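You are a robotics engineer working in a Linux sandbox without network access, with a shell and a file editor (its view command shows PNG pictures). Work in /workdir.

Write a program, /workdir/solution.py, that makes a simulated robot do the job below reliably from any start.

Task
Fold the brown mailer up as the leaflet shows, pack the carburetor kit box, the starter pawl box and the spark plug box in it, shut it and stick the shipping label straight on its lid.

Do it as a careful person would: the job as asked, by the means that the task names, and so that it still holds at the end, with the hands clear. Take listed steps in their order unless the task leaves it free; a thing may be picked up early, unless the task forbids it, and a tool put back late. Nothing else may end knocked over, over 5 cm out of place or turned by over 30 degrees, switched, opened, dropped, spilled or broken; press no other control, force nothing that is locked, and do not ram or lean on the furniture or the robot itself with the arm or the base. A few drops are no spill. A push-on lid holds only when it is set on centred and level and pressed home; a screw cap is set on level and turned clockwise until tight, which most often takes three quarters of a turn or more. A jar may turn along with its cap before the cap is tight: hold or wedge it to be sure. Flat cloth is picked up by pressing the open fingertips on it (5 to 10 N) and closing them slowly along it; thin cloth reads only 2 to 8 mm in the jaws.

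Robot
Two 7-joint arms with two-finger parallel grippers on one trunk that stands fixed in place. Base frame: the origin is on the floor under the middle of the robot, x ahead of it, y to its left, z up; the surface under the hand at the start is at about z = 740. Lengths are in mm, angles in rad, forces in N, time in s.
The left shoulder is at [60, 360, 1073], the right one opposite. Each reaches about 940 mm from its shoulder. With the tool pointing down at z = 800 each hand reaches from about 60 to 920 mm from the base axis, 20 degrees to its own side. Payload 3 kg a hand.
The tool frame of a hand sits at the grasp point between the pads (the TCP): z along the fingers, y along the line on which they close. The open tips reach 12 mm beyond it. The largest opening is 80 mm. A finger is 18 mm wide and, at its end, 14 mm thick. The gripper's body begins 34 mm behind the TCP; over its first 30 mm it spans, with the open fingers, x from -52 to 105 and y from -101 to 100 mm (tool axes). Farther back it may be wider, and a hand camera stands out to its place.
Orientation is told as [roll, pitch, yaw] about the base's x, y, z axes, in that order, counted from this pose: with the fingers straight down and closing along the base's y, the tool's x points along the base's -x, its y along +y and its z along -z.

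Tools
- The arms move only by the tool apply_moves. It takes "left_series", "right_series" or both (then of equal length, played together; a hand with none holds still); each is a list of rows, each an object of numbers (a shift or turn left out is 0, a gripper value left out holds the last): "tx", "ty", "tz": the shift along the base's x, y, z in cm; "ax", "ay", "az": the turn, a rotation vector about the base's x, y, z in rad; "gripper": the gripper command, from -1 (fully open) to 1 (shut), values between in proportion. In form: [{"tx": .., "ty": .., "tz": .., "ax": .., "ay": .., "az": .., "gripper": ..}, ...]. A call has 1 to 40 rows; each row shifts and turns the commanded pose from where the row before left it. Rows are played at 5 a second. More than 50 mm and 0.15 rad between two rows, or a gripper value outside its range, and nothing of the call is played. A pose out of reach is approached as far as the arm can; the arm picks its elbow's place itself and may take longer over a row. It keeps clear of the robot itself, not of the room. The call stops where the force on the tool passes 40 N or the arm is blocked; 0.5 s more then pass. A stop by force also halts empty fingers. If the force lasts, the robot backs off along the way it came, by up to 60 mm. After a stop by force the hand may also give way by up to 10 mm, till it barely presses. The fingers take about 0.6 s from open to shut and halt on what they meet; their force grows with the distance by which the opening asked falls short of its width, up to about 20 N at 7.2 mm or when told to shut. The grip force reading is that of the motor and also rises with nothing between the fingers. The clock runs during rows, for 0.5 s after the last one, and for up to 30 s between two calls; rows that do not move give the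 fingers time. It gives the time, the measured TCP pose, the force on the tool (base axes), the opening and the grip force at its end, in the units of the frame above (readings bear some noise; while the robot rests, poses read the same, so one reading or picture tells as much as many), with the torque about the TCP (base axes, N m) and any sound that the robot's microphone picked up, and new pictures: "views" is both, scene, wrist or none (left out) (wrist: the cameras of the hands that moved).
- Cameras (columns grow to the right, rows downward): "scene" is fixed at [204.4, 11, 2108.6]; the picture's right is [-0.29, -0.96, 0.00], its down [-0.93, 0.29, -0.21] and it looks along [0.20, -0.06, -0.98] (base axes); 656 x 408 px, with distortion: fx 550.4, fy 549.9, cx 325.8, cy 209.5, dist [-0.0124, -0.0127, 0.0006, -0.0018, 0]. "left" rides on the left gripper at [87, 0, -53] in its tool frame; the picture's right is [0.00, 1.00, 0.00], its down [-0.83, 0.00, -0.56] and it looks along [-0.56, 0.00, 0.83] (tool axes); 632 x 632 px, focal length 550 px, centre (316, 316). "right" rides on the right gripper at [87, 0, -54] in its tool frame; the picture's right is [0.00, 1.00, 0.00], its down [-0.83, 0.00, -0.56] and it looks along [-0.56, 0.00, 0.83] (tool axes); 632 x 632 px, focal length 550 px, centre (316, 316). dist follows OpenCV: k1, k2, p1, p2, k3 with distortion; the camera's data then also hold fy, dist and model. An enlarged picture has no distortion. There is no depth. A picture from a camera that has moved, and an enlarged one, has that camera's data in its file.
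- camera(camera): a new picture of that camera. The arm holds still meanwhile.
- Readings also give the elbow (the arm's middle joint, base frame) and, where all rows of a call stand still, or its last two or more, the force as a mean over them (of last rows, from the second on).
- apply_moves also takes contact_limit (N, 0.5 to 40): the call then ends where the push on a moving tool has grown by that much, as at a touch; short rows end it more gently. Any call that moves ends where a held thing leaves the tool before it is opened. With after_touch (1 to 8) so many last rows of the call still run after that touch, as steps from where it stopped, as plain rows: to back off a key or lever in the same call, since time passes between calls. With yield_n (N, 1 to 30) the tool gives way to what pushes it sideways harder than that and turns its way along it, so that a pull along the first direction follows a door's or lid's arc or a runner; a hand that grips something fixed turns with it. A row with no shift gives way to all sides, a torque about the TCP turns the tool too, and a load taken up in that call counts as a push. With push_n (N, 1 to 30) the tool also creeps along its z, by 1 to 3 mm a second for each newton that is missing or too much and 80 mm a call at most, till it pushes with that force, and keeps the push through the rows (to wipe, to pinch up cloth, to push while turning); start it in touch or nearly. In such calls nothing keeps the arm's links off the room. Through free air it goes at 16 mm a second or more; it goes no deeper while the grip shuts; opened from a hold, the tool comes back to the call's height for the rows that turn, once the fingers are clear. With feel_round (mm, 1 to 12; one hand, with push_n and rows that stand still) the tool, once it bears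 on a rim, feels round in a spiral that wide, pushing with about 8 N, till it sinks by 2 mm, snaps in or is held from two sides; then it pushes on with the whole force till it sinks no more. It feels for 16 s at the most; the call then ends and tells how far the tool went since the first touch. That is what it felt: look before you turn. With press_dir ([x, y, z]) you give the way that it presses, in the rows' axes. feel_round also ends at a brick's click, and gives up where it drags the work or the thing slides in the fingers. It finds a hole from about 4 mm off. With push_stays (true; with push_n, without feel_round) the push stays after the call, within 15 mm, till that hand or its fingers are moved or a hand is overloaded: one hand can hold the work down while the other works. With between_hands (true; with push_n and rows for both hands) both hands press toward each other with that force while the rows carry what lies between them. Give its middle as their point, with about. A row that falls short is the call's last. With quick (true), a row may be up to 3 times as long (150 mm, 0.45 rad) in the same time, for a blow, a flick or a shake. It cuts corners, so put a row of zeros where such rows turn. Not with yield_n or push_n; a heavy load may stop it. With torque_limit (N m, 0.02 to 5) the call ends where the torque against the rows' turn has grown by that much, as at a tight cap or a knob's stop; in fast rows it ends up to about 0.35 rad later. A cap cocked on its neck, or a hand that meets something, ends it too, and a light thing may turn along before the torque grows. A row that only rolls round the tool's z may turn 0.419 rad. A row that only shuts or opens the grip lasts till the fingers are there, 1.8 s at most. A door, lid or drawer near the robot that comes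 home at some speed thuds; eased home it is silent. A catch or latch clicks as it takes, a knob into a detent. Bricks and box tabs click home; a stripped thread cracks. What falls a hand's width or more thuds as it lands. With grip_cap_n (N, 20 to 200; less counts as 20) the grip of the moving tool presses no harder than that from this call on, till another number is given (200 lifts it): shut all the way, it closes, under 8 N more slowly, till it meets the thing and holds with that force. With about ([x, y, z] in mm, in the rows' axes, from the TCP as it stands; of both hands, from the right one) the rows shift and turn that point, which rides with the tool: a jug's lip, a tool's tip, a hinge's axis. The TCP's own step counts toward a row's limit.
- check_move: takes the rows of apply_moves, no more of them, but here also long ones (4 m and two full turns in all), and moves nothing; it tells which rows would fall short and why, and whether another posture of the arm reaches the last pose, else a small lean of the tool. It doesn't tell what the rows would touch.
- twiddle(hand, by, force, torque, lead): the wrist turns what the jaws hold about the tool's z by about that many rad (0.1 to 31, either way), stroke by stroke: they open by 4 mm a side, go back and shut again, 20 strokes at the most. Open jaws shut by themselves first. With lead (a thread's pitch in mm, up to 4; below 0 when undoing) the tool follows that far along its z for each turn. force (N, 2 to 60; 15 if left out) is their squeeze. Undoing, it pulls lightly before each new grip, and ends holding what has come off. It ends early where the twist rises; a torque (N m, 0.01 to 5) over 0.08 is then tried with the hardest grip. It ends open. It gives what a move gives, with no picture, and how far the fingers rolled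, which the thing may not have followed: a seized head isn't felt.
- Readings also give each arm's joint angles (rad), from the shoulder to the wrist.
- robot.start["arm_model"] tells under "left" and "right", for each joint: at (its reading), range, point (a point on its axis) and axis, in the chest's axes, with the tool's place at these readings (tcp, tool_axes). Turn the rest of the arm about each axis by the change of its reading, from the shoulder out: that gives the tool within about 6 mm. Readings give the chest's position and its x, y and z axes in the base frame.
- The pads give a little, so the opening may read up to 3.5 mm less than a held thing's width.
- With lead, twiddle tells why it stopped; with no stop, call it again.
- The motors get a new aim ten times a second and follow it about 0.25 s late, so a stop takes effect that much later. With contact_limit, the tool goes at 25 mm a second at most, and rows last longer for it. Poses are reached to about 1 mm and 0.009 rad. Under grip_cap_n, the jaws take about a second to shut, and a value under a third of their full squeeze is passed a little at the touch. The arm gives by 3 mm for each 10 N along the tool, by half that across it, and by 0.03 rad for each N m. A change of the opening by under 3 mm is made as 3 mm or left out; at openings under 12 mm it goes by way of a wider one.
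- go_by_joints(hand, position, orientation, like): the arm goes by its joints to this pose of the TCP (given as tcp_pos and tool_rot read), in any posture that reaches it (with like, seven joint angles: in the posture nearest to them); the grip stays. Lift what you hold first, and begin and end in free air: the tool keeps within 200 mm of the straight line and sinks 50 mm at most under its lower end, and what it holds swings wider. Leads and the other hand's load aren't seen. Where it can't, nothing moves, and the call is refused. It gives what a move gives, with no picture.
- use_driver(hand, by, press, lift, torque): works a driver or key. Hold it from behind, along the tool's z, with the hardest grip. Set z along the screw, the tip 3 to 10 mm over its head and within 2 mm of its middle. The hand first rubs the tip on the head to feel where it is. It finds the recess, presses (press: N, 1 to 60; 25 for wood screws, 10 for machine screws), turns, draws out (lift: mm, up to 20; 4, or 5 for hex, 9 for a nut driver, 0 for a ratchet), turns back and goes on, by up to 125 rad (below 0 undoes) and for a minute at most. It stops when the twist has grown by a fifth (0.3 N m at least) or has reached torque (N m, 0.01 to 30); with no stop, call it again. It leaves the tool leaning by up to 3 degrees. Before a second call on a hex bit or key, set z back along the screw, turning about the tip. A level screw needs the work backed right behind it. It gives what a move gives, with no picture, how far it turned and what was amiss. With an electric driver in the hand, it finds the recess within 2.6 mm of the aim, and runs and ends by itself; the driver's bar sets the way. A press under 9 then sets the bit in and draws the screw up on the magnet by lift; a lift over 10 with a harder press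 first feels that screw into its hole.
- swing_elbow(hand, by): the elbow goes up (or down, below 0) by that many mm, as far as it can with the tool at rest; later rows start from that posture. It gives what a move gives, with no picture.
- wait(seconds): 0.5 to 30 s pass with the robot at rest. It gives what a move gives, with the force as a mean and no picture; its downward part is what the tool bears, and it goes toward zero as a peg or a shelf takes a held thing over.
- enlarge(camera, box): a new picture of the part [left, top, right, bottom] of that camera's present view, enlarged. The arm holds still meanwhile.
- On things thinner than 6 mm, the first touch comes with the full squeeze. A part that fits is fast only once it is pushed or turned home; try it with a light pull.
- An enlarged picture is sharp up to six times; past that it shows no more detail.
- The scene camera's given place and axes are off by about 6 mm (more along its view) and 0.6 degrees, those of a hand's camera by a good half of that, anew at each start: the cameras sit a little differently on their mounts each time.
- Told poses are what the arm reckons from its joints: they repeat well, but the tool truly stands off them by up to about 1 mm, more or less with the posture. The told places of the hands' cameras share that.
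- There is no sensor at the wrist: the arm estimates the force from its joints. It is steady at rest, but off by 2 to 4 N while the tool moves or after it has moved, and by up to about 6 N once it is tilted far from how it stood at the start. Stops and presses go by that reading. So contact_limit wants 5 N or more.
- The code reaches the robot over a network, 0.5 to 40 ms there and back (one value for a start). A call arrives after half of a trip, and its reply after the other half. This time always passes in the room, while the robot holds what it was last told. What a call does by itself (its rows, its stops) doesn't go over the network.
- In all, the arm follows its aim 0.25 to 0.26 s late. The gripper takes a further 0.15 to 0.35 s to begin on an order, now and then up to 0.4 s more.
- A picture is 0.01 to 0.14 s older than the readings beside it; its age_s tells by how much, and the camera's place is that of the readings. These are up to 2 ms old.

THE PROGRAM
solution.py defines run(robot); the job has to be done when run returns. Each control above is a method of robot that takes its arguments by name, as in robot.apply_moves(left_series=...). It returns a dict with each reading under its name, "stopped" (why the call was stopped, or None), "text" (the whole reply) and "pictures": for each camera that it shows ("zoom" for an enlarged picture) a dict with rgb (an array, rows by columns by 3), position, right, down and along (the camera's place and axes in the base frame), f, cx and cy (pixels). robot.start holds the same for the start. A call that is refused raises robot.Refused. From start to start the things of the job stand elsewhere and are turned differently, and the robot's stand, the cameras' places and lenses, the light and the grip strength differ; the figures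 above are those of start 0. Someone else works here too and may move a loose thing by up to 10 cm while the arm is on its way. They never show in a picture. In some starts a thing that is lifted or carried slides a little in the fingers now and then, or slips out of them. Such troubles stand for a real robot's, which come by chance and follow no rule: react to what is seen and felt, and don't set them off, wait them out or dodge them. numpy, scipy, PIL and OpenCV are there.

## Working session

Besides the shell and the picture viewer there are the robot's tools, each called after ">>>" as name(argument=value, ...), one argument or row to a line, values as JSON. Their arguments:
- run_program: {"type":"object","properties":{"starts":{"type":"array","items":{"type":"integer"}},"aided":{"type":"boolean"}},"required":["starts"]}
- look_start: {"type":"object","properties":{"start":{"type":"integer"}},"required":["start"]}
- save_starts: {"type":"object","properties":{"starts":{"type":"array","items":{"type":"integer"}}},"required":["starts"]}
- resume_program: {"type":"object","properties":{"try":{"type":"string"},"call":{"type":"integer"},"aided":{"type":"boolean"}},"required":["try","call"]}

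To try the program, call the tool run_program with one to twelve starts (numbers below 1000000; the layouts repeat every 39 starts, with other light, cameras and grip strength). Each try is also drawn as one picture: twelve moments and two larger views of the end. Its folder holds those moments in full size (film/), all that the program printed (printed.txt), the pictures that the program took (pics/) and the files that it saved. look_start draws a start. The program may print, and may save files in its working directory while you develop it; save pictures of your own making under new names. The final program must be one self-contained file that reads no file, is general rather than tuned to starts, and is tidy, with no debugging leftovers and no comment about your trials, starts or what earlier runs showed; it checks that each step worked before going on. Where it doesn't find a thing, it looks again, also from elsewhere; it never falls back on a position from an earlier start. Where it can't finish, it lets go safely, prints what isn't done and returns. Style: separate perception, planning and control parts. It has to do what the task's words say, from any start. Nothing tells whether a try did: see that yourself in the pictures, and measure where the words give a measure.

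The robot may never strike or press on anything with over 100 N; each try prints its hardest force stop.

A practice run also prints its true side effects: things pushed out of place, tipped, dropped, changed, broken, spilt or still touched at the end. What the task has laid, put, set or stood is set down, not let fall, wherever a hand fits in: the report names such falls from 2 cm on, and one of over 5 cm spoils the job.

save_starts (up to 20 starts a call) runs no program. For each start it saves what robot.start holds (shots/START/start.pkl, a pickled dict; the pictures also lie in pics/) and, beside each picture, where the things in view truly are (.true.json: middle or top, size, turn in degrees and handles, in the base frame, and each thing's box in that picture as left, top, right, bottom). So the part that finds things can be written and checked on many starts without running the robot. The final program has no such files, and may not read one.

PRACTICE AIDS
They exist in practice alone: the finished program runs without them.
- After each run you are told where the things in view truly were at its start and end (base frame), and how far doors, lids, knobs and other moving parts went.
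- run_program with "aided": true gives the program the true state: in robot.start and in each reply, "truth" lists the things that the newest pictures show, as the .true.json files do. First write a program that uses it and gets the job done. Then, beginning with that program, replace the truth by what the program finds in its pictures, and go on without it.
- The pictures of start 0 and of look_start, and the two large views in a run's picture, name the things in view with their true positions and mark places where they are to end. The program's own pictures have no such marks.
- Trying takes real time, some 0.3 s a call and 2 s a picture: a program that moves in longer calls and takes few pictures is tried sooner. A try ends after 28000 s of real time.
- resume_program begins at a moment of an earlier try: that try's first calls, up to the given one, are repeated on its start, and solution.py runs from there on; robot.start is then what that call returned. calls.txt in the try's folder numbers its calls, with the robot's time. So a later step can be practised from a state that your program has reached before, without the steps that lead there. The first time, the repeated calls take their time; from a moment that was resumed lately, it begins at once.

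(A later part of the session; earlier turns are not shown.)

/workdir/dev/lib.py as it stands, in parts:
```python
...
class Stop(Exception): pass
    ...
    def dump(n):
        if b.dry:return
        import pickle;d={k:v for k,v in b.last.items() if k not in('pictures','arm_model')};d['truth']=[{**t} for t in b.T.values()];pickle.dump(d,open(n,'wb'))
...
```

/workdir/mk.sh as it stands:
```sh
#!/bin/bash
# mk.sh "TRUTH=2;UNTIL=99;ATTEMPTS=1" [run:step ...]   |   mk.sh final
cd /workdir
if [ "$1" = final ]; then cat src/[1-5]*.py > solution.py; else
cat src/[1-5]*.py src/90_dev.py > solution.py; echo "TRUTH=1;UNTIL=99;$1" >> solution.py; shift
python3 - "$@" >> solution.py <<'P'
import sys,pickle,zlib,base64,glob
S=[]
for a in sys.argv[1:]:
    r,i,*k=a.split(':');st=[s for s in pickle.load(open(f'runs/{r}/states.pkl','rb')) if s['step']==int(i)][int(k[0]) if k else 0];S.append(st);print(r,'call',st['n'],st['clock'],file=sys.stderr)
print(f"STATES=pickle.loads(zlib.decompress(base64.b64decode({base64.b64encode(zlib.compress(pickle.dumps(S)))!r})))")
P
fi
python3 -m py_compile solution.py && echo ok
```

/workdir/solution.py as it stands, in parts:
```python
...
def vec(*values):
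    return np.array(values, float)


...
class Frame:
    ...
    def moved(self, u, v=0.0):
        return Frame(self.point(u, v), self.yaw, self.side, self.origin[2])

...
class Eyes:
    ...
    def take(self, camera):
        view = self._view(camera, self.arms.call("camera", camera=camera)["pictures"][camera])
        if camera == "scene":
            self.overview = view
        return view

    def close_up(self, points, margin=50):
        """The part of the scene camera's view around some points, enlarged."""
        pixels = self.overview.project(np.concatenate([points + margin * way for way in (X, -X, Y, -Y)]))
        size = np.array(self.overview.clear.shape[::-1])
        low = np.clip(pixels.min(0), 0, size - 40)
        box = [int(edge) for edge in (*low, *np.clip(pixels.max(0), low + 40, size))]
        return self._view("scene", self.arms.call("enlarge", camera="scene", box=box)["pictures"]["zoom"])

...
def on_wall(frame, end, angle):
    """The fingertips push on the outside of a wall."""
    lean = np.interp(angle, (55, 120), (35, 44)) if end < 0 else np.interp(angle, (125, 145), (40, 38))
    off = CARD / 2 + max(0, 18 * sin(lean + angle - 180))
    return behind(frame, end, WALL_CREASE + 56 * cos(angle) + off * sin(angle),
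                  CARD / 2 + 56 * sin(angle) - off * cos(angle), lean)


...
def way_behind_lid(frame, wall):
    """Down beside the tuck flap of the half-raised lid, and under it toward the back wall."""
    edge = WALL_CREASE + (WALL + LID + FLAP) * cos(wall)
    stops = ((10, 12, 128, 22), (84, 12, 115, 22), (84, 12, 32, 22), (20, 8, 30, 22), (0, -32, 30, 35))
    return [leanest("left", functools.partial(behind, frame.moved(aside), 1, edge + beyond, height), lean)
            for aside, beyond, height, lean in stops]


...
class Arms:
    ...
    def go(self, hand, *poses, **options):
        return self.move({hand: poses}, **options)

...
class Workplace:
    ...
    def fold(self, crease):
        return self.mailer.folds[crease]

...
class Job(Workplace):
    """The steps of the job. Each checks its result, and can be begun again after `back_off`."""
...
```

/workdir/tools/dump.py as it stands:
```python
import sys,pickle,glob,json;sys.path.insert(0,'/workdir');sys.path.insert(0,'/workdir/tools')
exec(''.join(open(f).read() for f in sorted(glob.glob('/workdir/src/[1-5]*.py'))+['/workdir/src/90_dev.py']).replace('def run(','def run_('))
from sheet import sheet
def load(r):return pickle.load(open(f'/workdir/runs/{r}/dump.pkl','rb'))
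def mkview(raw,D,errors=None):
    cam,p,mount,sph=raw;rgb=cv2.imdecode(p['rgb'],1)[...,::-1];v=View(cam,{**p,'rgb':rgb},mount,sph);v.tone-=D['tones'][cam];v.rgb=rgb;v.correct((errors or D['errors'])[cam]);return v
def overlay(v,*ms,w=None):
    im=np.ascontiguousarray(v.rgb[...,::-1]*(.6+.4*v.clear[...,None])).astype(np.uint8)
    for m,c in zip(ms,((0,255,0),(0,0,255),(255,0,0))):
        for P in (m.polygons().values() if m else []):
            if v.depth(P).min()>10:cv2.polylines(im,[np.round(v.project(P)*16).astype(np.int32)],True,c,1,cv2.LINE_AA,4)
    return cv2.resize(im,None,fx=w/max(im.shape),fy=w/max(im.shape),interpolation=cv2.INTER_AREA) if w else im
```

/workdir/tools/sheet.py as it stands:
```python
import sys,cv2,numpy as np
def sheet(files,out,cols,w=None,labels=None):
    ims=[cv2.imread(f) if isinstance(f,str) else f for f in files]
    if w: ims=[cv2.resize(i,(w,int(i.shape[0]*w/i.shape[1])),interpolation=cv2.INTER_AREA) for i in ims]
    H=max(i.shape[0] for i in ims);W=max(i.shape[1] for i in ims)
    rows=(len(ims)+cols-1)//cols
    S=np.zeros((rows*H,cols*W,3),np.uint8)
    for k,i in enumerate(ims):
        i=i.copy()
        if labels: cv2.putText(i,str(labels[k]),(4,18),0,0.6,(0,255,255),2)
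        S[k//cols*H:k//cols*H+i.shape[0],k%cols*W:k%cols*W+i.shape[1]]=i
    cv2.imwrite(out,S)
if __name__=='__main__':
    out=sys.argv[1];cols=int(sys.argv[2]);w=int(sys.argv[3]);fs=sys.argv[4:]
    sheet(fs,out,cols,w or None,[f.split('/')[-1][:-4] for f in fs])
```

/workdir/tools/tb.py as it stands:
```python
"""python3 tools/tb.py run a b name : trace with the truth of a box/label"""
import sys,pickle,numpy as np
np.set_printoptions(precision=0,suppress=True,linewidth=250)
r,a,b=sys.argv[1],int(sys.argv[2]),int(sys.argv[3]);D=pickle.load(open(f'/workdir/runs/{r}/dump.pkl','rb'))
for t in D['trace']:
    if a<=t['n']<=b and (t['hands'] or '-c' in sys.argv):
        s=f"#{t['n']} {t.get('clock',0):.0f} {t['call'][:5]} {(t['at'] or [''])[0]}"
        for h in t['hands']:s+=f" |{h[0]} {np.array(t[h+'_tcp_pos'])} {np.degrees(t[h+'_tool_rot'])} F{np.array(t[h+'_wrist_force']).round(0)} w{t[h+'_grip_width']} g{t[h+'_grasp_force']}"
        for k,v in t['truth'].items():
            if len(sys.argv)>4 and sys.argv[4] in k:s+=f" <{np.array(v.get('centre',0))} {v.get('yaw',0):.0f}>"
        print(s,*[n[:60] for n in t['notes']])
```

```bash
cd /workdir && python3 - <<'P'
import pickle,numpy as np,glob
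np.set_printoptions(precision=1,suppress=True,linewidth=250)
for f in sorted(glob.glob('runs/07[3-8]_start*/dump.pkl')):
    tr=pickle.load(open(f,'rb'))['trace']
    ii=[i for i,t in enumerate(tr) if t['at'] and t['at'][0].startswith('square_back_wall')]
    if not ii: continue
    i=ii[0]
    while i+1 in ii:i+=1
    def m(t):
        v=t['truth'].get('brown mailer');return np.array([*v['centre'][:2],v['yaw']]) if v else np.full(3,np.nan)
    m0=next(m(tr[i-k]) for k in range(1,9) if np.isfinite(m(tr[i-k])[0]));s=f[5:-9].replace('_start',':').ljust(8)
    for t in (tr[i-1],tr[i],tr[i+4]):
        s+=f" |{(np.array(t['right_tcp_pos'])-[m0[0],m0[1]-95,740]).round(0)} F{np.array(t['right_wrist_force']).round(0)}"
    print(s,*[(m(tr[i+k])-m0).round(0) for k in (4,5,6)],[tr[i+k]['truth'].get('back wall',{}).get('now') for k in (-1,0,4)])
P
```

```text
073:14   |[ 43. -48.  80.] F[-4. -1. 13.] |[ 19. -47.  73.] F[-4.  0. 14.] |[ 21. -48.  62.] F[ 1. -1. 14.] [15. -7.  5.] [18. -7.  7.] [7. 1. 0.] [None, None, None]
073:25   |[ 48. -47.  80.] F[-2.  0. 14.] |[ 23. -47.  72.] F[ 3.  1. 12.] |[ 22. -47.  72.] F[ 3. -1. 14.] [ 2. -1.  0.] [ 2. -1.  0.] [ 2.  2. -1.] [None, None, None]
073:32   |[ 48. -48.  80.] F[-4.  0. 13.] |[ 21. -47.  74.] F[-4. -0. 12.] |[ 22. -48.  69.] F[-1. -2. 14.] [ 9. -4.  2.] [13. -5.  4.] [8. 1. 1.] [None, None, None]
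073:7    |[ 45. -48.  79.] F[-3. -1. 13.] |[ 24. -48.  73.] F[ 5. -0. 14.] |[ 24. -48.  73.] F[ 4. -1. 14.] [-3.  0.  0.] [-2.  0.  0.] [-2.  3.  0.] [None, None, None]
077:39   |[ 49. -49.  80.] F[-2.  0. 13.] |[ 24. -48.  72.] F[ 2. -2. 12.] |[ 24. -48.  72.] F[ 3. -2. 14.] [ 3. -1.  0.] [ 3. -1.  0.] [3. 0. 0.] [None, None, None]
077:40   |[ 43. -48.  79.] F[-3. -1. 12.] |[ 21. -47.  72.] F[-1. -3. 14.] |[ 21. -47.  72.] F[-1. -3. 14.] [-2.  1.  0.] [0. 0. 1.] [-3.  3. -1.] [None, None, None]Traceback (most recent call last):
  File "<stdin>", line 11, in <module>
StopIteration
```

```bash
cd /workdir && python3 - <<'P'
import pickle,numpy as np,glob
np.set_printoptions(precision=1,suppress=True,linewidth=250)
for f in sorted(glob.glob('runs/07[3-8]_start*/dump.pkl')):
    tr=pickle.load(open(f,'rb'))['trace']
    ii=[i for i,t in enumerate(tr) if t['at'] and t['at'][0].startswith('square_back_wall')]
    if not ii: continue
    i=ii[0]
    while i+1 in ii:i+=1
    def m(t):
        v=t['truth'].get('brown mailer');return np.array([*v['centre'][:2],v['yaw']]) if v else np.full(3,np.nan)
    m0=next(m(tr[i-k]) for k in range(1,99) if np.isfinite(m(tr[i-k])[0]));s=f[5:-9].replace('_start',':').ljust(8)
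    for t in (tr[i-1],tr[i],tr[i+4]):
        s+=f" |{(np.array(t['right_tcp_pos'])-[m0[0],m0[1]-95,740]).round(0)} F{np.array(t['right_wrist_force']).round(0)}"
    print(s,*[(m(tr[i+k])-m0).round(0) for k in (4,5,6)],[tr[i+k]['truth'].get('right back ear',{}).get('now') for k in (-1,0,4)])
P
```

```text
073:14   |[ 43. -48.  80.] F[-4. -1. 13.] |[ 19. -47.  73.] F[-4.  0. 14.] |[ 21. -48.  62.] F[ 1. -1. 14.] [15. -7.  5.] [18. -7.  7.] [7. 1. 0.] [87.9, 89.0, 92.1]
073:25   |[ 48. -47.  80.] F[-2.  0. 14.] |[ 23. -47.  72.] F[ 3.  1. 12.] |[ 22. -47.  72.] F[ 3. -1. 14.] [ 2. -1.  0.] [ 2. -1.  0.] [ 2.  2. -1.] [89.6, 89.9, 90.0]
073:32   |[ 48. -48.  80.] F[-4.  0. 13.] |[ 21. -47.  74.] F[-4. -0. 12.] |[ 22. -48.  69.] F[-1. -2. 14.] [ 9. -4.  2.] [13. -5.  4.] [8. 1. 1.] [87.6, 88.4, 90.3]
073:7    |[ 45. -48.  79.] F[-3. -1. 13.] |[ 24. -48.  73.] F[ 5. -0. 14.] |[ 24. -48.  73.] F[ 4. -1. 14.] [-3.  0.  0.] [-2.  0.  0.] [-2.  3.  0.] [89.2, 88.4, 88.3]
077:39   |[ 49. -49.  80.] F[-2.  0. 13.] |[ 24. -48.  72.] F[ 2. -2. 12.] |[ 24. -48.  72.] F[ 3. -2. 14.] [ 3. -1.  0.] [ 3. -1.  0.] [3. 0. 0.] [88.9, 89.8, 89.9]
077:40   |[ 43. -48.  79.] F[-3. -1. 12.] |[ 21. -47.  72.] F[-1. -3. 14.] |[ 21. -47.  72.] F[-1. -3. 14.] [-2.  1.  0.] [0. 0. 1.] [-3.  3. -1.] [87.5, 85.5, 85.8]Traceback (most recent call last):
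  File "<stdin>", line 11, in <module>
StopIteration
```

```bash
cd /workdir && cat > /tmp/sq.py <<'P'
import pickle,numpy as np,glob,sys
np.set_printoptions(precision=1,suppress=True,linewidth=250)
for f in sorted(glob.glob(f'runs/{sys.argv[1]}_start*/dump.pkl')):
    D=pickle.load(open(f,'rb'));tr=D['trace']
    ii=[i for i,t in enumerate(tr) if t['at'] and t['at'][0].startswith('square_back_wall')]
    if not ii: continue
    i=ii[0]
    while i+1 in ii:i+=1
    def m(t):
        v=t['truth'].get('brown mailer');return np.array([*v['centre'][:2],v['yaw']]) if v else np.full(3,np.nan)
    L=[l for l in D['looks'] if l['n']<=tr[i]['n']][-1];m0=np.array((L['true'] or L['expected'])[:3]);s=f[5:-9].replace('_start',':').ljust(8)
    for t in (tr[i-1],tr[i],tr[i+4]):
        s+=f" |{(np.array(t['right_tcp_pos'])-[m0[0],m0[1]-95,740]).round(0)} F{np.array(t['right_wrist_force']).round(0)}"
    print(s,*[(m(tr[i+k])-m0).round(0) for k in (4,5,6)],[tr[i+k]['truth'].get('right back ear',{}).get('now') for k in (-1,0,4)],round(L['true'][3]['back wall']) if L['true'] else '')
P
python3 /tmp/sq.py '07[78]'
```

```text
077:39   |[ 48. -49.  80.] F[-2.  0. 13.] |[ 23. -48.  72.] F[ 2. -2. 12.] |[ 23. -48.  72.] F[ 3. -2. 14.] [ 2. -0.  1.] [ 2. -0.  1.] [2. 1. 1.] [88.9, 89.8, 89.9] 67
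077:40   |[ 43. -48.  79.] F[-3. -1. 12.] |[ 20. -48.  72.] F[-1. -3. 14.] |[ 20. -48.  72.] F[-1. -3. 14.] [-2.  1.  1.] [-0. -0.  2.] [-3.  3. -0.] [87.5, 85.5, 85.8] 70
077:44   |[ 47. -50.  80.] F[-1. -4. 12.] |[ 20. -49.  73.] F[-3. -0. 10.] |[ 20. -49.  72.] F[-1. -1. 14.] [nan nan nan] [nan nan nan] [nan nan nan] [None, None, None] 
077:49   |[ 44. -49.  80.] F[-3. -3. 13.] |[ 24. -50.  72.] F[ 4. -1. 12.] |[ 24. -50.  72.] F[ 3. -1. 14.] [ 4. -2.  1.] [ 4. -3.  1.] [ 4. -1.  1.] [88.4, 88.6, 88.7] 70
077:50   |[ 47. -47.  80.] F[-4. -4. 14.] |[ 27. -48.  73.] F[ 8.  0. 14.] |[ 26. -48.  73.] F[ 6.  0. 15.] [-7. -0.  0.] [-7. -0.  0.] [-7.  2.  0.] [88.7, 87.0, 87.0] 68
077:55   |[ 49. -50.  81.] F[-1.  1. 13.] |[ 20. -49.  72.] F[-2.  1. 10.] |[ 20. -49.  72.] F[-2. -0. 13.] [-0. -1. -0.] [ 2. -2.  2.] [-0.  3. -0.] [88.1, 88.5, 89.1] 66
077:76   |[ 51. -48.  80.] F[-1. -2. 14.] |[ 22. -47.  72.] F[ 0. -1. 10.] |[ 22. -47.  71.] F[-1. -2. 13.] [ 2. -0.  0.] [ 2. -0.  1.] [2. 3. 0.] [88.4, 88.7, 88.9] 64
077:77   |[ 44. -50.  80.] F[-2. -4. 13.] |[ 20. -48.  72.] F[ 4. -1. 11.] |[ 20. -48.  72.] F[ 2. -1. 14.] [ 2. -0.  0.] [ 2. -0.  0.] [1. 3. 0.] [87.8, 88.6, 88.7] 68
078:104  |[ 43. -50.  80.] F[-4. -1. 13.] |[ 18. -49.  72.] F[ 2.  0. 11.] |[ 18. -48.  72.] F[ 1. -0. 13.] [ 1. -1.  2.] [ 2. -1.  2.] [-0.  5.  1.] [87.1, 88.4, 88.6] 67
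078:106  |[ 51. -48.  81.] F[-2. -1. 13.] |[ 23. -48.  72.] F[ 4. -1.  9.] |[ 23. -48.  72.] F[ 2. -1. 15.] [ 1. -1.  0.] [ 1. -2.  1.] [1. 1. 0.] [89.3, 90.0, 90.1] 66
078:109  |[ 47. -47.  80.] F[-4. -1. 15.] |[ 21. -46.  74.] F[-4.  1. 12.] |[ 22. -48.  62.] F[-3. -0. 15.] [17. -5.  4.] [20. -6.  6.] [11.  1.  0.] [88.0, 89.3, 90.4] 68
078:114  |[ 46. -47.  80.] F[-2. -1. 13.] |[ 23. -47.  72.] F[-1.  1. 11.] |[ 23. -47.  72.] F[-1. -1. 14.] [ 3. -1.  0.] [ 3. -1.  0.] [4. 2. 0.] [89.0, 89.0, 89.0] 69
078:116  |[ 44. -49.  80.] F[-3. -2. 14.] |[ 19. -48.  72.] F[ 2. -3. 10.] |[ 20. -48.  72.] F[-1. -3. 14.] [ 2. -0.  1.] [ 2. -0.  1.] [2. 4. 0.] [87.9, 88.4, 88.6] 67
078:84   |[ 48. -48.  80.] F[-3. -1. 13.] |[ 26. -48.  73.] F[ 2.  1. 11.] |[ 26. -48.  72.] F[ 2.  0. 13.] [ 5. -1. -1.] [ 5. -1. -1.] [ 7.  2. -0.] [90.4, 90.2, 90.3] 69
078:87   |[ 43. -46.  79.] F[-1. -3. 12.] |[ 22. -45.  72.] F[-3. -2. 12.] |[ 22. -46.  72.] F[-1. -2. 14.] [ 0. -0.  0.] [ 1. -1.  1.] [0. 4. 0.] [89.9, 90.6, 90.8] 70
078:90   |[ 48. -48.  81.] F[-4. -1. 15.] |[ 22. -49.  73.] F[-0. -2.  9.] |[ 22. -49.  73.] F[-0.  0. 11.] [ 2. -2.  0.] [ 4. -2.  1.] [ 2.  2. -1.] [87.9, 86.5, 86.7] 66
078:94   |[ 47. -49.  80.] F[-1.  1. 12.] |[ 18. -48.  74.] F[-3.  2. 13.] |[ 19. -49.  69.] F[-2. -2. 14.] [ 7. -5.  3.] [10. -6.  5.] [ 4.  3. -0.] [88.2, 88.8, 90.8] 66
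078:96   |[ 44. -48.  80.] F[-5. -1. 14.] |[ 20. -48.  72.] F[-0.  2.  9.] |[ 20. -48.  72.] F[-1.  0. 14.] [ 5. -1. -0.] [ 5. -1. -0.] [ 6.  0. -0.] [87.4, 86.7, 86.9] 68
078:99   |[ 50. -47.  80.] F[-4. -2. 14.] |[ 26. -47.  72.] F[ 4. -3. 13.] |[ 25. -47.  72.] F[-3. -3. 14.] [ 0. -0.  0.] [ 0. -0.  0.] [-1.  3.  0.] [89.3, 88.3, 88.3] 66
```

```bash
cd /workdir && grep -n "ear" src/10_geometry.py | head; cat /tmp/labshots.py; for s in 109 94 106 90 114; do grep -A12 -- "--- 9" runs/078_start$s/log.txt | grep "Louter=3\|Louter=4" | head -1 | cut -c1-150; done
```

```text
48:def bearing(x, y):
53:    """The equivalent of an angle that lies nearest to `middle`."""
72:def rectangle(left, right, near, far):
73:    return np.array([(left, near), (right, near), (right, far), (left, far)], float)
88:        lean = up[:2] / max(level, 1e-9) * bearing(up[2], level)
90:        return cls(np.array(p, float), wrap(bearing(*upright[:2, 0]), 90 * SIDE[hand]), lean, width)
190:    ear = np.array([(95.3, 64.5), (152, 64.5), (152, 108), (128, 122), (95.3, 124)])
195:                ("front ear", "front wall", 95.3, ear * (1, -1)),
196:                ("back ear", "back wall", 95.3, ear),
316:        return bearing(elbow @ up, elbow @ np.cross(line, up) * self.side)
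import sys;sys.path.insert(0,'/workdir/tools')
from dump import *
r=sys.argv[1];D=load(r);ns=[int(x) for x in sys.argv[2].split(',')]
S={n:raw for n,raw in D['shots']}
ims=[cv2.resize(cv2.imdecode(S[n][1]['rgb'],1),(400,400),interpolation=cv2.INTER_AREA) for n in ns]
sheet(ims,'/workdir/v/lab.png',4,None,ns)
#284 477s true 488.0 100.7 -90.6 front=87 back=91 lid=-27 Rfe=89 Rbe=89 Lfe=89 Lbe=87 Louter=39 | miss [-1.2  0.3  0. ] {'Lfe': -4}
#240 396s true 408.0 -2.0 -92.3 front=86 back=91 lid=-26 Rfe=88 Rbe=89 Lfe=89 Lbe=88 Louter=39 | miss [ 0.8  0.2 -0.2] {}
#299 500s true 430.0 -13.3 -90.6 front=85 back=91 lid=-27 Rfe=90 Rbe=90 Lfe=89 Lbe=88 Louter=39 | miss [ 0.8  0.9 -0.2] {}
#283 470s true 445.0 -26.7 -91.1 front=86 back=91 lid=-26 Rfe=89 Rbe=86 Lfe=89 Lbe=85 Louter=39 | miss [-0.2  0.6 -0.5] {}
#293 483s true 495.0 110.0 -91.1 front=86 back=91 lid=-28 Rfe=89 Rbe=89 Lfe=89 Lbe=88 Louter=39 | miss [ 0.  -0.1  0.2] {'Rfe': 12}
```

```bash
cd /workdir && python3 - <<'P'
import sys;sys.path.insert(0,'/workdir/tools')
from dump import *
ims=[]
for r,ns in (('078_start109',(282,283,284)),('078_start106',(297,298,299))):
    D=load(r);S={n:raw for n,raw in D['shots']}
    ims+=[cv2.resize(cv2.imdecode(S[n][1]['rgb'],1),(560,560),interpolation=cv2.INTER_AREA) for n in ns]
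sheet(ims,'/workdir/v/lab.png',3,None,[282,283,284,297,298,299])
P
```

```text
(no output)
```

View /workdir/v/lab.png

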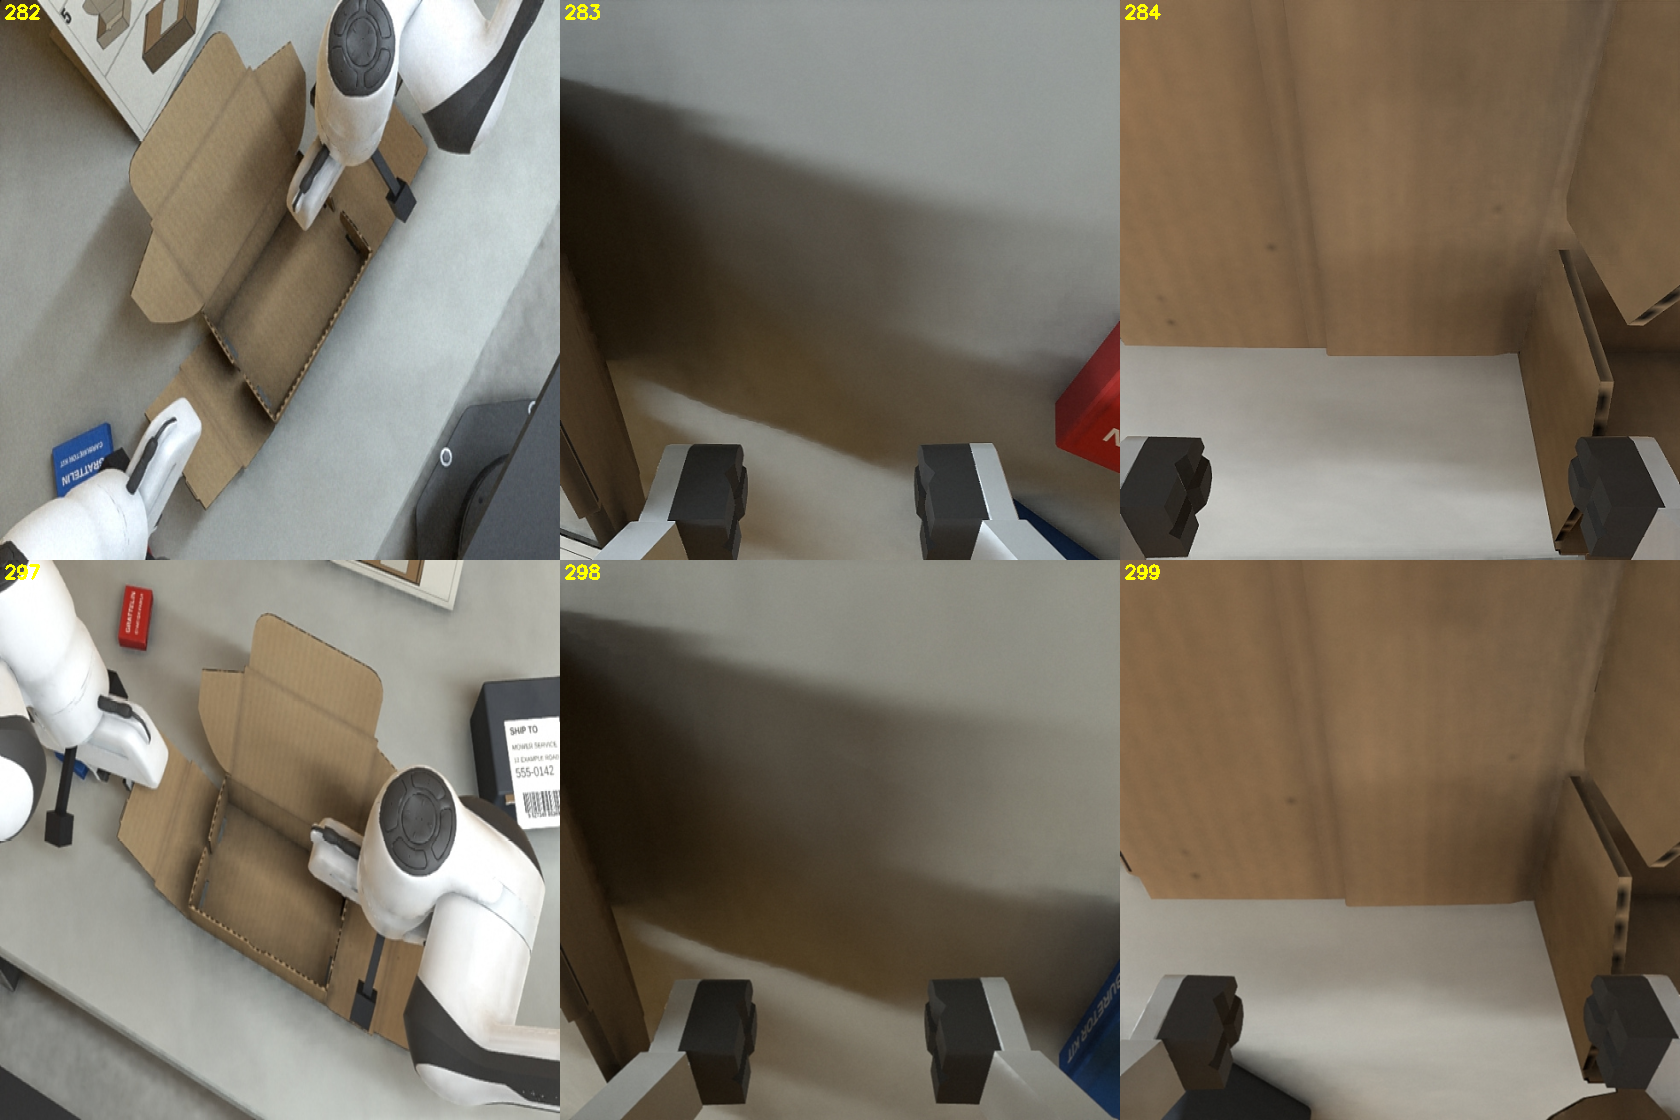

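```bash
cd /workdir && cat > /tmp/bw.py <<'P'
import pickle,numpy as np,glob,sys
np.set_printoptions(precision=0,suppress=True,linewidth=250)
for f in sorted(glob.glob(f'runs/{sys.argv[1]}_start*/dump.pkl')):
    D=pickle.load(open(f,'rb'));tr=D['trace']
    ii=[i for i,t in enumerate(tr) if t['at'] and t['at'][0].startswith('fold_back_wall')]
    if not ii: continue
    def m(t):
        v=t['truth'].get('brown mailer');return np.array([*v['centre'],v['yaw']]) if v else np.full(4,np.nan)
    m0=m(tr[ii[0]]);s=f[5:-9].replace('_start',':').ljust(8)+f"e{D['edge']:.0f} {m0}"
    for i in ii[1:3]:
        t=tr[i];s+=f" |L{np.array(t['left_tcp_pos'])-[m0[0],m0[1],740]} F{np.array(t['left_wrist_force'])} RF{np.array(t['right_wrist_force'])} d{m(t)-m0} b{t['truth'].get('back wall',{}).get('now')}"
    print(s)
P
python3 /tmp/bw.py '07[378]'; grep -n "def behind\b\|def behind(" -A8 src/30_planning.py; grep -n "def on_wall" -A14 src/30_planning.py; grep -n "def way_behind_lid" -A14 src/30_planning.py
```

```text
073:14  e253 [352. -11. 741. -91.] |L[39. 31. 46.] F[ 4. -0.  8.] RF[ 0. -1. 24.] d[0. 0. 0. 0.] b134.2 |L[35. 31. 42.] F[ 5.  2. 14.] RF[ 0. -1. 24.] d[0. 0. 0. 0.] b139.3
073:25  e405 [462.  -2. 741. -91.] |L[38. 31. 47.] F[5. 4. 8.] RF[ 2. -1. 26.] d[0. 0. 0. 0.] b134.2 |L[36. 31. 45.] F[ 8.  4. 14.] RF[ 1. -2. 26.] d[0. 0. 0. 0.] b137.9
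073:32  e305 [405.   5. 741. -91.] |L[40. 32. 50.] F[ 5.  4. 10.] RF[ 2.  1. 23.] d[-1.  0.  0.  0.] b129.2 |L[32. 32. 44.] F[ 5.  4. 17.] RF[ 2.  0. 26.] d[-1.  0.  0.  0.] b139.5
073:7   e403 [460.  19. 741. -91.] |L[38. 32. 47.] F[ 6. -1.  9.] RF[ 1. -0. 26.] d[0. 0. 0. 0.] b134.7 |L[35. 32. 44.] F[ 5.  1. 17.] RF[ 1. -1. 26.] d[0. 0. 0. 0.] b139.4
077:39  e305 [404. 120. 741. -91.] |L[38. 31. 46.] F[ 9. -1.  6.] RF[ 1. -1. 25.] d[0. 0. 0. 0.] b135.6 |L[34. 31. 43.] F[10. -0. 14.] RF[ 1. -1. 24.] d[0. 0. 0. 0.] b141.0
077:40  e353 [428. -24. 741. -91.] |L[37. 29. 46.] F[10.  5.  8.] RF[ 0. -2. 25.] d[0. 0. 0. 0.] b136.3 |L[34. 30. 43.] F[10.  5. 17.] RF[ 0. -2. 25.] d[0. 0. 0. 0.] b140.8
077:44  e355 [nan nan nan nan] |L[nan nan 51.] F[ 5.  2. 11.] RF[ 3.  0. 26.] d[nan nan nan nan] bNone |L[nan nan 44.] F[ 6.  0. 12.] RF[ 3. -0. 26.] d[nan nan nan nan] bNone
077:49  e353 [428.  92. 741. -91.] |L[36. 28. 46.] F[7. 2. 9.] RF[ 2. -1. 24.] d[0. 0. 0. 0.] b135.5 |L[33. 28. 43.] F[ 9.  2. 12.] RF[ 2. -0. 25.] d[0. 0. 0. 0.] b140.9
077:50  e403 [459.  30. 741. -91.] |L[40. 32. 46.] F[7. 2. 8.] RF[ 3. -1. 26.] d[0. 0. 0. 0.] b134.8 |L[36. 32. 43.] F[ 8.  5. 13.] RF[ 2. -1. 25.] d[0. 0. 0. 0.] b139.1
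077:55  e305 [404.   0. 741. -91.] |L[40. 30. 50.] F[6. 2. 7.] RF[ 0. -0. 26.] d[0. 0. 0. 0.] b131.4 |L[34. 30. 44.] F[ 6.  1. 14.] RF[ 0. -0. 26.] d[0. 0. 0. 0.] b140.3
077:76  e405 [463.  -1. 741. -91.] |L[40. 33. 47.] F[8. 3. 8.] RF[ 3. -0. 26.] d[0. 0. 0. 0.] b130.8 |L[36. 33. 44.] F[ 8.  1. 13.] RF[ 3.  0. 26.] d[0. 0. 0. 0.] b136.3
077:77  e355 [428. -50. 741. -91.] |L[38. 29. 47.] F[ 7. -2.  8.] RF[ 2. -1. 24.] d[-1.  0.  0.  0.] b134.7 |L[34. 29. 43.] F[ 7. -1. 13.] RF[ 2. -1. 24.] d[-1.  0.  0.  0.] b139.5
078:104 e405 [462.  -9. 741. -91.] |L[38. 32. 47.] F[7. 0. 7.] RF[ 1. -1. 24.] d[0. 0. 0. 0.] b134.1 |L[35. 32. 45.] F[ 9. -1. 15.] RF[ 0. -0. 24.] d[0. 0. 0. 0.] b137.5
078:106 e247 [348. -18. 741. -88.] |L[36. 33. 46.] F[4. 3. 8.] RF[ 1. -2. 26.] d[0. 0. 0. 0.] b134.8 |L[32. 33. 43.] F[ 6.  4. 15.] RF[ 1. -2. 26.] d[0. 0. 0. 0.] b139.9
078:109 e251 [348.  40. 741. -93.] |L[38. 30. 46.] F[ 6. -2.  7.] RF[ 1. -0. 27.] d[0. 0. 0. 0.] b135.5 |L[34. 30. 42.] F[ 6.  1. 12.] RF[ 1.  0. 26.] d[0. 0. 0. 0.] b141.0
078:114 e355 [428.  50. 741. -91.] |L[39. 31. 46.] F[ 9. -1.  7.] RF[ 2. -1. 25.] d[0. 0. 0. 0.] b134.5 |L[36. 31. 43.] F[ 7.  1. 13.] RF[ 2. -1. 25.] d[0. 0. 0. 0.] b139.4
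078:116 e351 [428. -50. 741. -91.] |L[39. 30. 46.] F[ 4.  0. 11.] RF[ 2.  0. 26.] d[0. 0. 0. 0.] b133.9 |L[36. 31. 43.] F[ 4.  3. 16.] RF[ 2.  0. 26.] d[0. 0. 0. 0.] b138.5
078:83  e353 [427. -29. 741. -91.] |L[53. 31. 56.] F[ 0.  1. -2.] RF[-1. -1.  4.] d[-40.  -3.   0.   5.] b81.6 |L[168.  42.  34.] F[-1.  1. -2.] RF[-2.  2. 26.] d[-46.  -3.   8.   5.] b45.8
078:84  e355 [428. -32. 741. -91.] |L[38. 31. 46.] F[7. 0. 8.] RF[ 3. -1. 24.] d[0. 0. 0. 0.] b134.7 |L[34. 31. 42.] F[ 8.  1. 13.] RF[ 3. -2. 24.] d[0. 0. 0. 0.] b139.9
078:87  e353 [429. -31. 741. -91.] |L[38. 33. 46.] F[10.  2.  5.] RF[ 1. -2. 26.] d[0. 0. 0. 0.] b135.2 |L[35. 33. 42.] F[ 9.  4. 12.] RF[ 2. -3. 26.] d[0. 0. 0. 0.] b140.3
078:90  e303 [399. -23. 741. -92.] |L[40. 30. 46.] F[ 6. -1.  9.] RF[ 1. -1. 25.] d[0. 0. 0. 0.] b134.0 |L[36. 31. 43.] F[ 7. -2. 14.] RF[ 1. -1. 25.] d[0. 0. 0. 0.] b139.1
078:94  e307 [406.   0. 741. -91.] |L[40. 30. 50.] F[ 5. -1.  7.] RF[ 1.  0. 26.] d[-1.  0.  0.  0.] b130.8 |L[33. 30. 44.] F[ 8. -1. 11.] RF[ 1.  0. 25.] d[-1.  0.  0.  0.] b139.7
078:96  e355 [428.  -9. 741. -91.] |L[37. 32. 48.] F[ 6. -1.  7.] RF[ 2.  1. 26.] d[0. 0. 0. 0.] b134.4 |L[33. 31. 44.] F[ 5.  3. 14.] RF[ 2.  0. 26.] d[0. 0. 0. 0.] b139.5
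078:99  e305 [401. -32. 741. -89.] |L[37. 32. 46.] F[4. 4. 6.] RF[ 0. -2. 24.] d[-1.  0.  0.  0.] b133.4 |L[34. 32. 43.] F[ 4.  4. 11.] RF[ 0. -2. 24.] d[-1.  0.  0.  0.] b138.3
319:def behind(frame, end, distance, height, lean, up=0, width=14):
320-    """Fingers side by side outside a wall, their leading edge (`up` from the tips) at a place."""
321-    return frame.pose(0, end * distance, height, 180, (0, end * lean), width, (-9 * end, 0, TIP - up))
322-
323-
324-def under_front_wall(frame, angle):
325-    """The free edge of the front wall rides on the sides of the fingers."""
326-    return behind(frame, -1, WALL_CREASE + 64.1 * cos(angle), 64.1 * sin(angle), np.interp(angle, (0, 18), (28, 33)),
327-                  np.interp(angle, (0, 52), (13, 9)))
330:def on_wall(frame, end, angle):
331-    """The fingertips push on the outside of a wall."""
332-    lean = np.interp(angle, (55, 120), (35, 44)) if end < 0 else np.interp(angle, (125, 145), (40, 38))
333-    off = CARD / 2 + max(0, 18 * sin(lean + angle - 180))
334-    return behind(frame, end, WALL_CREASE + 56 * cos(angle) + off * sin(angle),
335-                  CARD / 2 + 56 * sin(angle) - off * cos(angle), lean)
336-
337-
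338-FAR_PINCH = 126                          # so far across, a hand takes the other half of the front wall
339-
340-
341-def wall_pinch(frame, width, roll=0, height=36):
342-    """The fingers round the front wall; `roll` tips the mailer about its side crease under this hand."""
343-    return frame.pose(SIDE_CREASE - 33 * cos(roll) + height * sin(roll), -WALL_CREASE - height * sin(5),
344-                      33 * sin(roll) + height * cos(roll), 90, (17 + roll, -5), width)
372:def way_behind_lid(frame, wall):
373-    """Down beside the tuck flap of the half-raised lid, and under it toward the back wall."""
374-    edge = WALL_CREASE + (WALL + LID + FLAP) * cos(wall)
375-    stops = ((10, 12, 128, 22), (84, 12, 115, 22), (84, 12, 32, 22), (20, 8, 30, 22), (0, -32, 30, 35))
376-    return [leanest("left", functools.partial(behind, frame.moved(aside), 1, edge + beyond, height), lean)
377-            for aside, beyond, height, lean in stops]
378-
379-
380-# ---- the ears
381-
382-
383-def on_ear(frame, end, wall, angle, gap=0):
384-    """A finger on the outside of an ear, for the angles of its wall and of the ear itself."""
385-    up, inward = vec(0, end * cos(wall), sin(wall)), vec(0, -end * sin(wall), cos(wall))
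386-    along, outside = cos(angle) * X + sin(angle) * inward, sin(angle) * X - cos(angle) * inward
```

```bash
cd /workdir && ls runs/078_start83/film; python3 - <<'P'
import pickle,numpy as np,glob,sys
np.set_printoptions(precision=2,suppress=True,linewidth=250)
for s in (83,84,116,87,96,114):
    D=pickle.load(open(f'runs/078_start{s}/dump.pkl','rb'));tr=D['trace']
    ii=[i for i,t in enumerate(tr) if t['at'] and t['at'][0].startswith('fold_back_wall')]
    for i in ii[:2]:
        t=tr[i];print(s,t['n'],t['clock'],'L',np.array(t['left_joint angles']),np.array(t['left_elbow']).round(0),'R',np.array(t['right_joint angles']),np.array(t['right_elbow']).round(0),np.array(t['right_tcp_pos']).round(0),{k:v['now'] for k,v in t['truth'].items() if k in('lid','tuck flap','back wall')})
P
```

```text
00_0s.png
01_24s.png
02_41s.png
03_67s.png
04_97s.png
05_137s.png
06_176s.png
07_264s.png
08_374s.png
09_414s.png
10_450s.png
11_490s.png
83 161 256.1 L [ 0.17  1.32  0.7   0.85 -0.44  1.56 -2.5 ] [ 369.  254. 1089.] R [-0.31  0.92  1.02  2.33 -1.68  0.83  1.98] [ 345. -378. 1231.] [397. -10. 757.] {'lid': 0.7, 'tuck flap': 1.2, 'back wall': 41.7}
83 162 264.1 L [-0.14  1.04  0.87  1.67 -0.34  1.34 -2.31] [ 365.  339. 1187.] R [-0.31  0.92  1.02  2.33 -1.67  0.83  1.98] [ 345. -378. 1232.] [396. -10. 757.] {'back wall': 81.6, 'lid': -1.6}
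84 126 203.2 L [ 0.15  1.33  0.72  0.85 -0.45  1.56 -2.49] [ 370.  258. 1089.] R [-0.31  0.92  1.01  2.33 -1.68  0.83  1.98] [ 345. -378. 1231.] [396. -10. 756.] {'lid': 0.7, 'tuck flap': 1.2, 'back wall': 41.9}
84 127 211.7 L [-0.17  1.05  0.91  1.74 -0.39  1.26 -2.26] [ 366.  348. 1185.] R [-0.31  0.91  1.01  2.33 -1.68  0.83  1.98] [ 345. -378. 1232.] [396. -10. 756.] {'back wall': 134.7, 'lid': -41.7}
116 152 231.6 L [ 0.18  1.31  0.71  0.89 -0.47  1.49 -2.47] [ 367.  250. 1094.] R [-0.38  0.91  1.02  2.38 -1.71  0.82  1.97] [ 342. -396. 1234.] [398. -32. 757.] {'lid': 0.8, 'back wall': 43.5, 'tuck flap': 1.2}
116 153 240.1 L [-0.12  1.06  0.89  1.69 -0.37  1.28 -2.27] [ 367.  331. 1181.] R [-0.38  0.9   1.02  2.38 -1.71  0.82  1.97] [ 341. -396. 1235.] [398. -32. 757.] {'back wall': 133.9, 'lid': -41.3, 'tuck flap': -3.9}
87 136 215.6 L [ 0.15  1.31  0.71  0.88 -0.45  1.54 -2.5 ] [ 369.  258. 1093.] R [-0.32  0.92  1.02  2.33 -1.68  0.83  1.97] [ 346. -381. 1230.] [397. -11. 757.] {'lid': 0.7, 'tuck flap': 1.1, 'back wall': 42.3}
87 137 224.1 L [-0.15  1.03  0.87  1.74 -0.36  1.26 -2.29] [ 364.  342. 1191.] R [-0.32  0.92  1.02  2.33 -1.68  0.83  1.97] [ 345. -380. 1230.] [397. -11. 757.] {'back wall': 135.2, 'lid': -42.5, 'tuck flap': -3.9}
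96 125 196.2 L [ 0.12  1.32  0.72  0.88 -0.45  1.58 -2.52] [ 373.  269. 1092.] R [-0.25  0.93  1.    2.29 -1.65  0.83  1.98] [ 348. -362. 1228.] [398.  10. 756.] {'lid': 0.7, 'tuck flap': 1.2, 'back wall': 41.9}
96 126 204.7 L [-0.21  1.01  0.9   1.79 -0.38  1.26 -2.3 ] [ 362.  359. 1196.] R [-0.25  0.92  1.    2.29 -1.65  0.83  1.98] [ 348. -362. 1228.] [398.  10. 756.] {'back wall': 134.4, 'lid': -42.0}
114 155 245.1 L [ 0.01  1.3   0.73  0.94 -0.45  1.64 -2.57] [ 380.  301. 1097.] R [-0.07  0.95  0.96  2.14 -1.55  0.85  1.97] [ 349. -311. 1217.] [399.  70. 756.] {'lid': 0.7, 'tuck flap': 1.3, 'back wall': 41.7}
114 156 253.6 L [-0.35  0.96  0.91  1.91 -0.41  1.24 -2.35] [ 353.  398. 1212.] R [-0.06  0.95  0.96  2.14 -1.55  0.85  1.97] [ 349. -311. 1217.] [398.  70. 756.] {'back wall': 134.5, 'lid': -41.8, 'tuck flap': -3.8}
```

```bash
cd /workdir && cat /tmp/mkexp.py; ls /tmp/exp*.py 2>/dev/null | tail -3; python3 tools/tb.py 078_start83 144 162 "brown mailer" | cut -c1-200;  python3 tools/tb.py 078_start84 116 129 "brown mailer" | cut -c1-200
```

```text
import pickle,glob,sys
st=pickle.load(open(f'/workdir/runs/{sys.argv[1]}/states.pkl','rb'))[0]['start']
src=''.join(open(f).read() for f in sorted(glob.glob('/workdir/src/[1-4]*.py')))
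open('/workdir/solution.py','w').write(src+f'\nSTART={st!r}\n'+sys.argv[3]+'\n'+open(sys.argv[2]).read())
/tmp/exp_stroke.py
#147 218 apply raise_lid:2082 |l [707.   1. 787.] [ 38.   0. 179.] F[-0.  1. -1.] w79.9 g0.0 |r [377.   7. 870.] [  4. -29.  87.] F[-1.  1.  0.] w3.0 g22.6 <[434. -37. 803.] -92>
#148 222 apply raise_lid:2086 |l [698.  10. 836.] [ 45.   0. 179.] F[-0.  0. -2.] w79.9 g0.0 |r [364.  27. 788.] [ -5. -17.  91.] F[-1. -1.  2.] w3.0 g23.5 <[428. -30. 753.] -91>
#149 224 apply unpinch:1811 |r [356.  26. 882.] [ -5. -17.  90.] F[-2.  0.  1.] w30.0 g0.2 <[427. -29. 753.] -91>
#150 225 apply press:1792 |r [356.  26. 881.] [ -5. -17.  90.] F[-2.  1.  1.] w0.0 g18.0 <[427. -29. 753.] -91>
#151 228 go_by press:1792 |r [396. -10. 876.] [ -0. -14.  -1.] F[-1.  1.  1.] w0.0 g18.0 <[427. -29. 753.] -91>
#152 230 apply press:1795 |r [396.  -9. 774.] [ -0. -14.  -1.] F[-1.  0.  2.] w0.0 g18.3 <[426. -29. 753.] -91>
#153 233 apply press:1796 |r [397. -10. 757.] [  0. -14.  -1.] F[ 1. -4. 27.] w0.0 g18.4 <[427. -29. 741.] -91>
#154 234 apply press:1796 |r [397. -10. 757.] [  0. -14.  -1.] F[ 1.  0. 26.] w0.0 g18.1 <[427. -29. 741.] -91>
#155 240 apply raise_lid:2091 |l [504.  -7. 955.] [ 28. -31. 171.] F[ 1.  0. -2.] w79.7 g0.1 <[427. -29. 741.] -91>
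#157 249 apply raise_lid:2093 |l [674.  -2. 876.] [ -0. -23. 179.] F[-0.  2. -2.] w14.0 g0.1 <[427. -29. 741.] -91>
#161 256 apply fold_back_wall:2107 |l [652.  -3. 777.] [ -0. -28. 179.] F[-0.  1. -2.] w14.0 g0.0 <[427. -29. 741.] -91>
#162 264 apply fold_back_wall:2108 |l [480.   2. 796.] [ -0. -40. 179.] F[ 0.  1. -2.] w14.0 g0.1 <[387. -32. 741.] -86> STOP stopped in row 38 (right hand): the force on the tool p
#116 177 go_by press:1792 |r [396. -10. 877.] [  0. -14.  -1.] F[-1. -0. -0.] w0.0 g29.3 <[428. -32. 753.] -91>
#117 178 apply press:1795 |r [395. -10. 774.] [  0. -14.  -1.] F[0. 0. 2.] w0.0 g29.1 <[427. -32. 753.] -91>
#118 181 apply press:1796 |r [396. -10. 756.] [  0. -14.  -1.] F[ 2. -4. 24.] w0.0 g29.7 <[428. -32. 741.] -91>
#119 183 apply press:1796 |r [396. -10. 756.] [  0. -14.  -1.] F[ 2. -2. 26.] w0.0 g29.7 <[428. -32. 741.] -91>
#120 189 apply raise_lid:2091 |l [503.  -8. 955.] [ 28. -31. 171.] F[ 3. -2. -1.] w79.8 g0.0 <[428. -32. 741.] -91>
#122 198 apply raise_lid:2093 |l [672.  -1. 876.] [ -0. -24. 179.] F[-0. -1. -1.] w13.7 g0.1 <[428. -32. 741.] -91>
#126 203 apply fold_back_wall:2107 |l [651.  -2. 778.] [  0. -29. 180.] F[ 0. -1. -1.] w13.7 g0.1 <[428. -32. 741.] -91>
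#127 212 apply fold_back_wall:2108 |l [466.  -1. 786.] [  0. -38. 180.] F[7. 0. 8.] w14.1 g0.2 <[428. -32. 741.] -91>
#128 213 apply fold_back_wall:2108 |l [462.  -1. 782.] [  0. -38. 180.] F[ 8.  1. 13.] w14.1 g0.5 <[428. -32. 741.] -91>
```

```bash
cd /workdir && ./mk.sh "TRUTH=0;UNTIL=5;ATTEMPTS=1" 078_start83:4 && cat >> solution.py <<'P'
def probe(self):
    frame = self.frame("left").moved(32)
    way = way_behind_lid(frame, self.fold("back wall"))
    self.arms.go("left", *way, step=15)
    for angle in (80, 90, 100, 105, 110, 115, 120, 124, 128, 132, 136, 140, 145, 150):
        try:
            self.arms.go("left", on_wall(frame, 1, angle), step=5)
        finally:
            r = self.arms.readings; T = self.arms.robot.T
            print(angle, 'L', vec(*r['left_wrist_force']), 'R', vec(*r['right_tcp_pos']), vec(*r['right_wrist_force']), np.round(r['right_wrist_torque'], 2).tolist(), T['back wall']['now'], T['lid']['now'], T['brown mailer']['centre'])
        if angle in (110, 124, 136): self.eyes.take('left'); self.eyes.take('right'); self.eyes.close_up(self.mailer.corners)
Job.fold_back_wall = probe
P
python3 -m py_compile solution.py
```

```text
ok078_start83 call 160 248.9
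```

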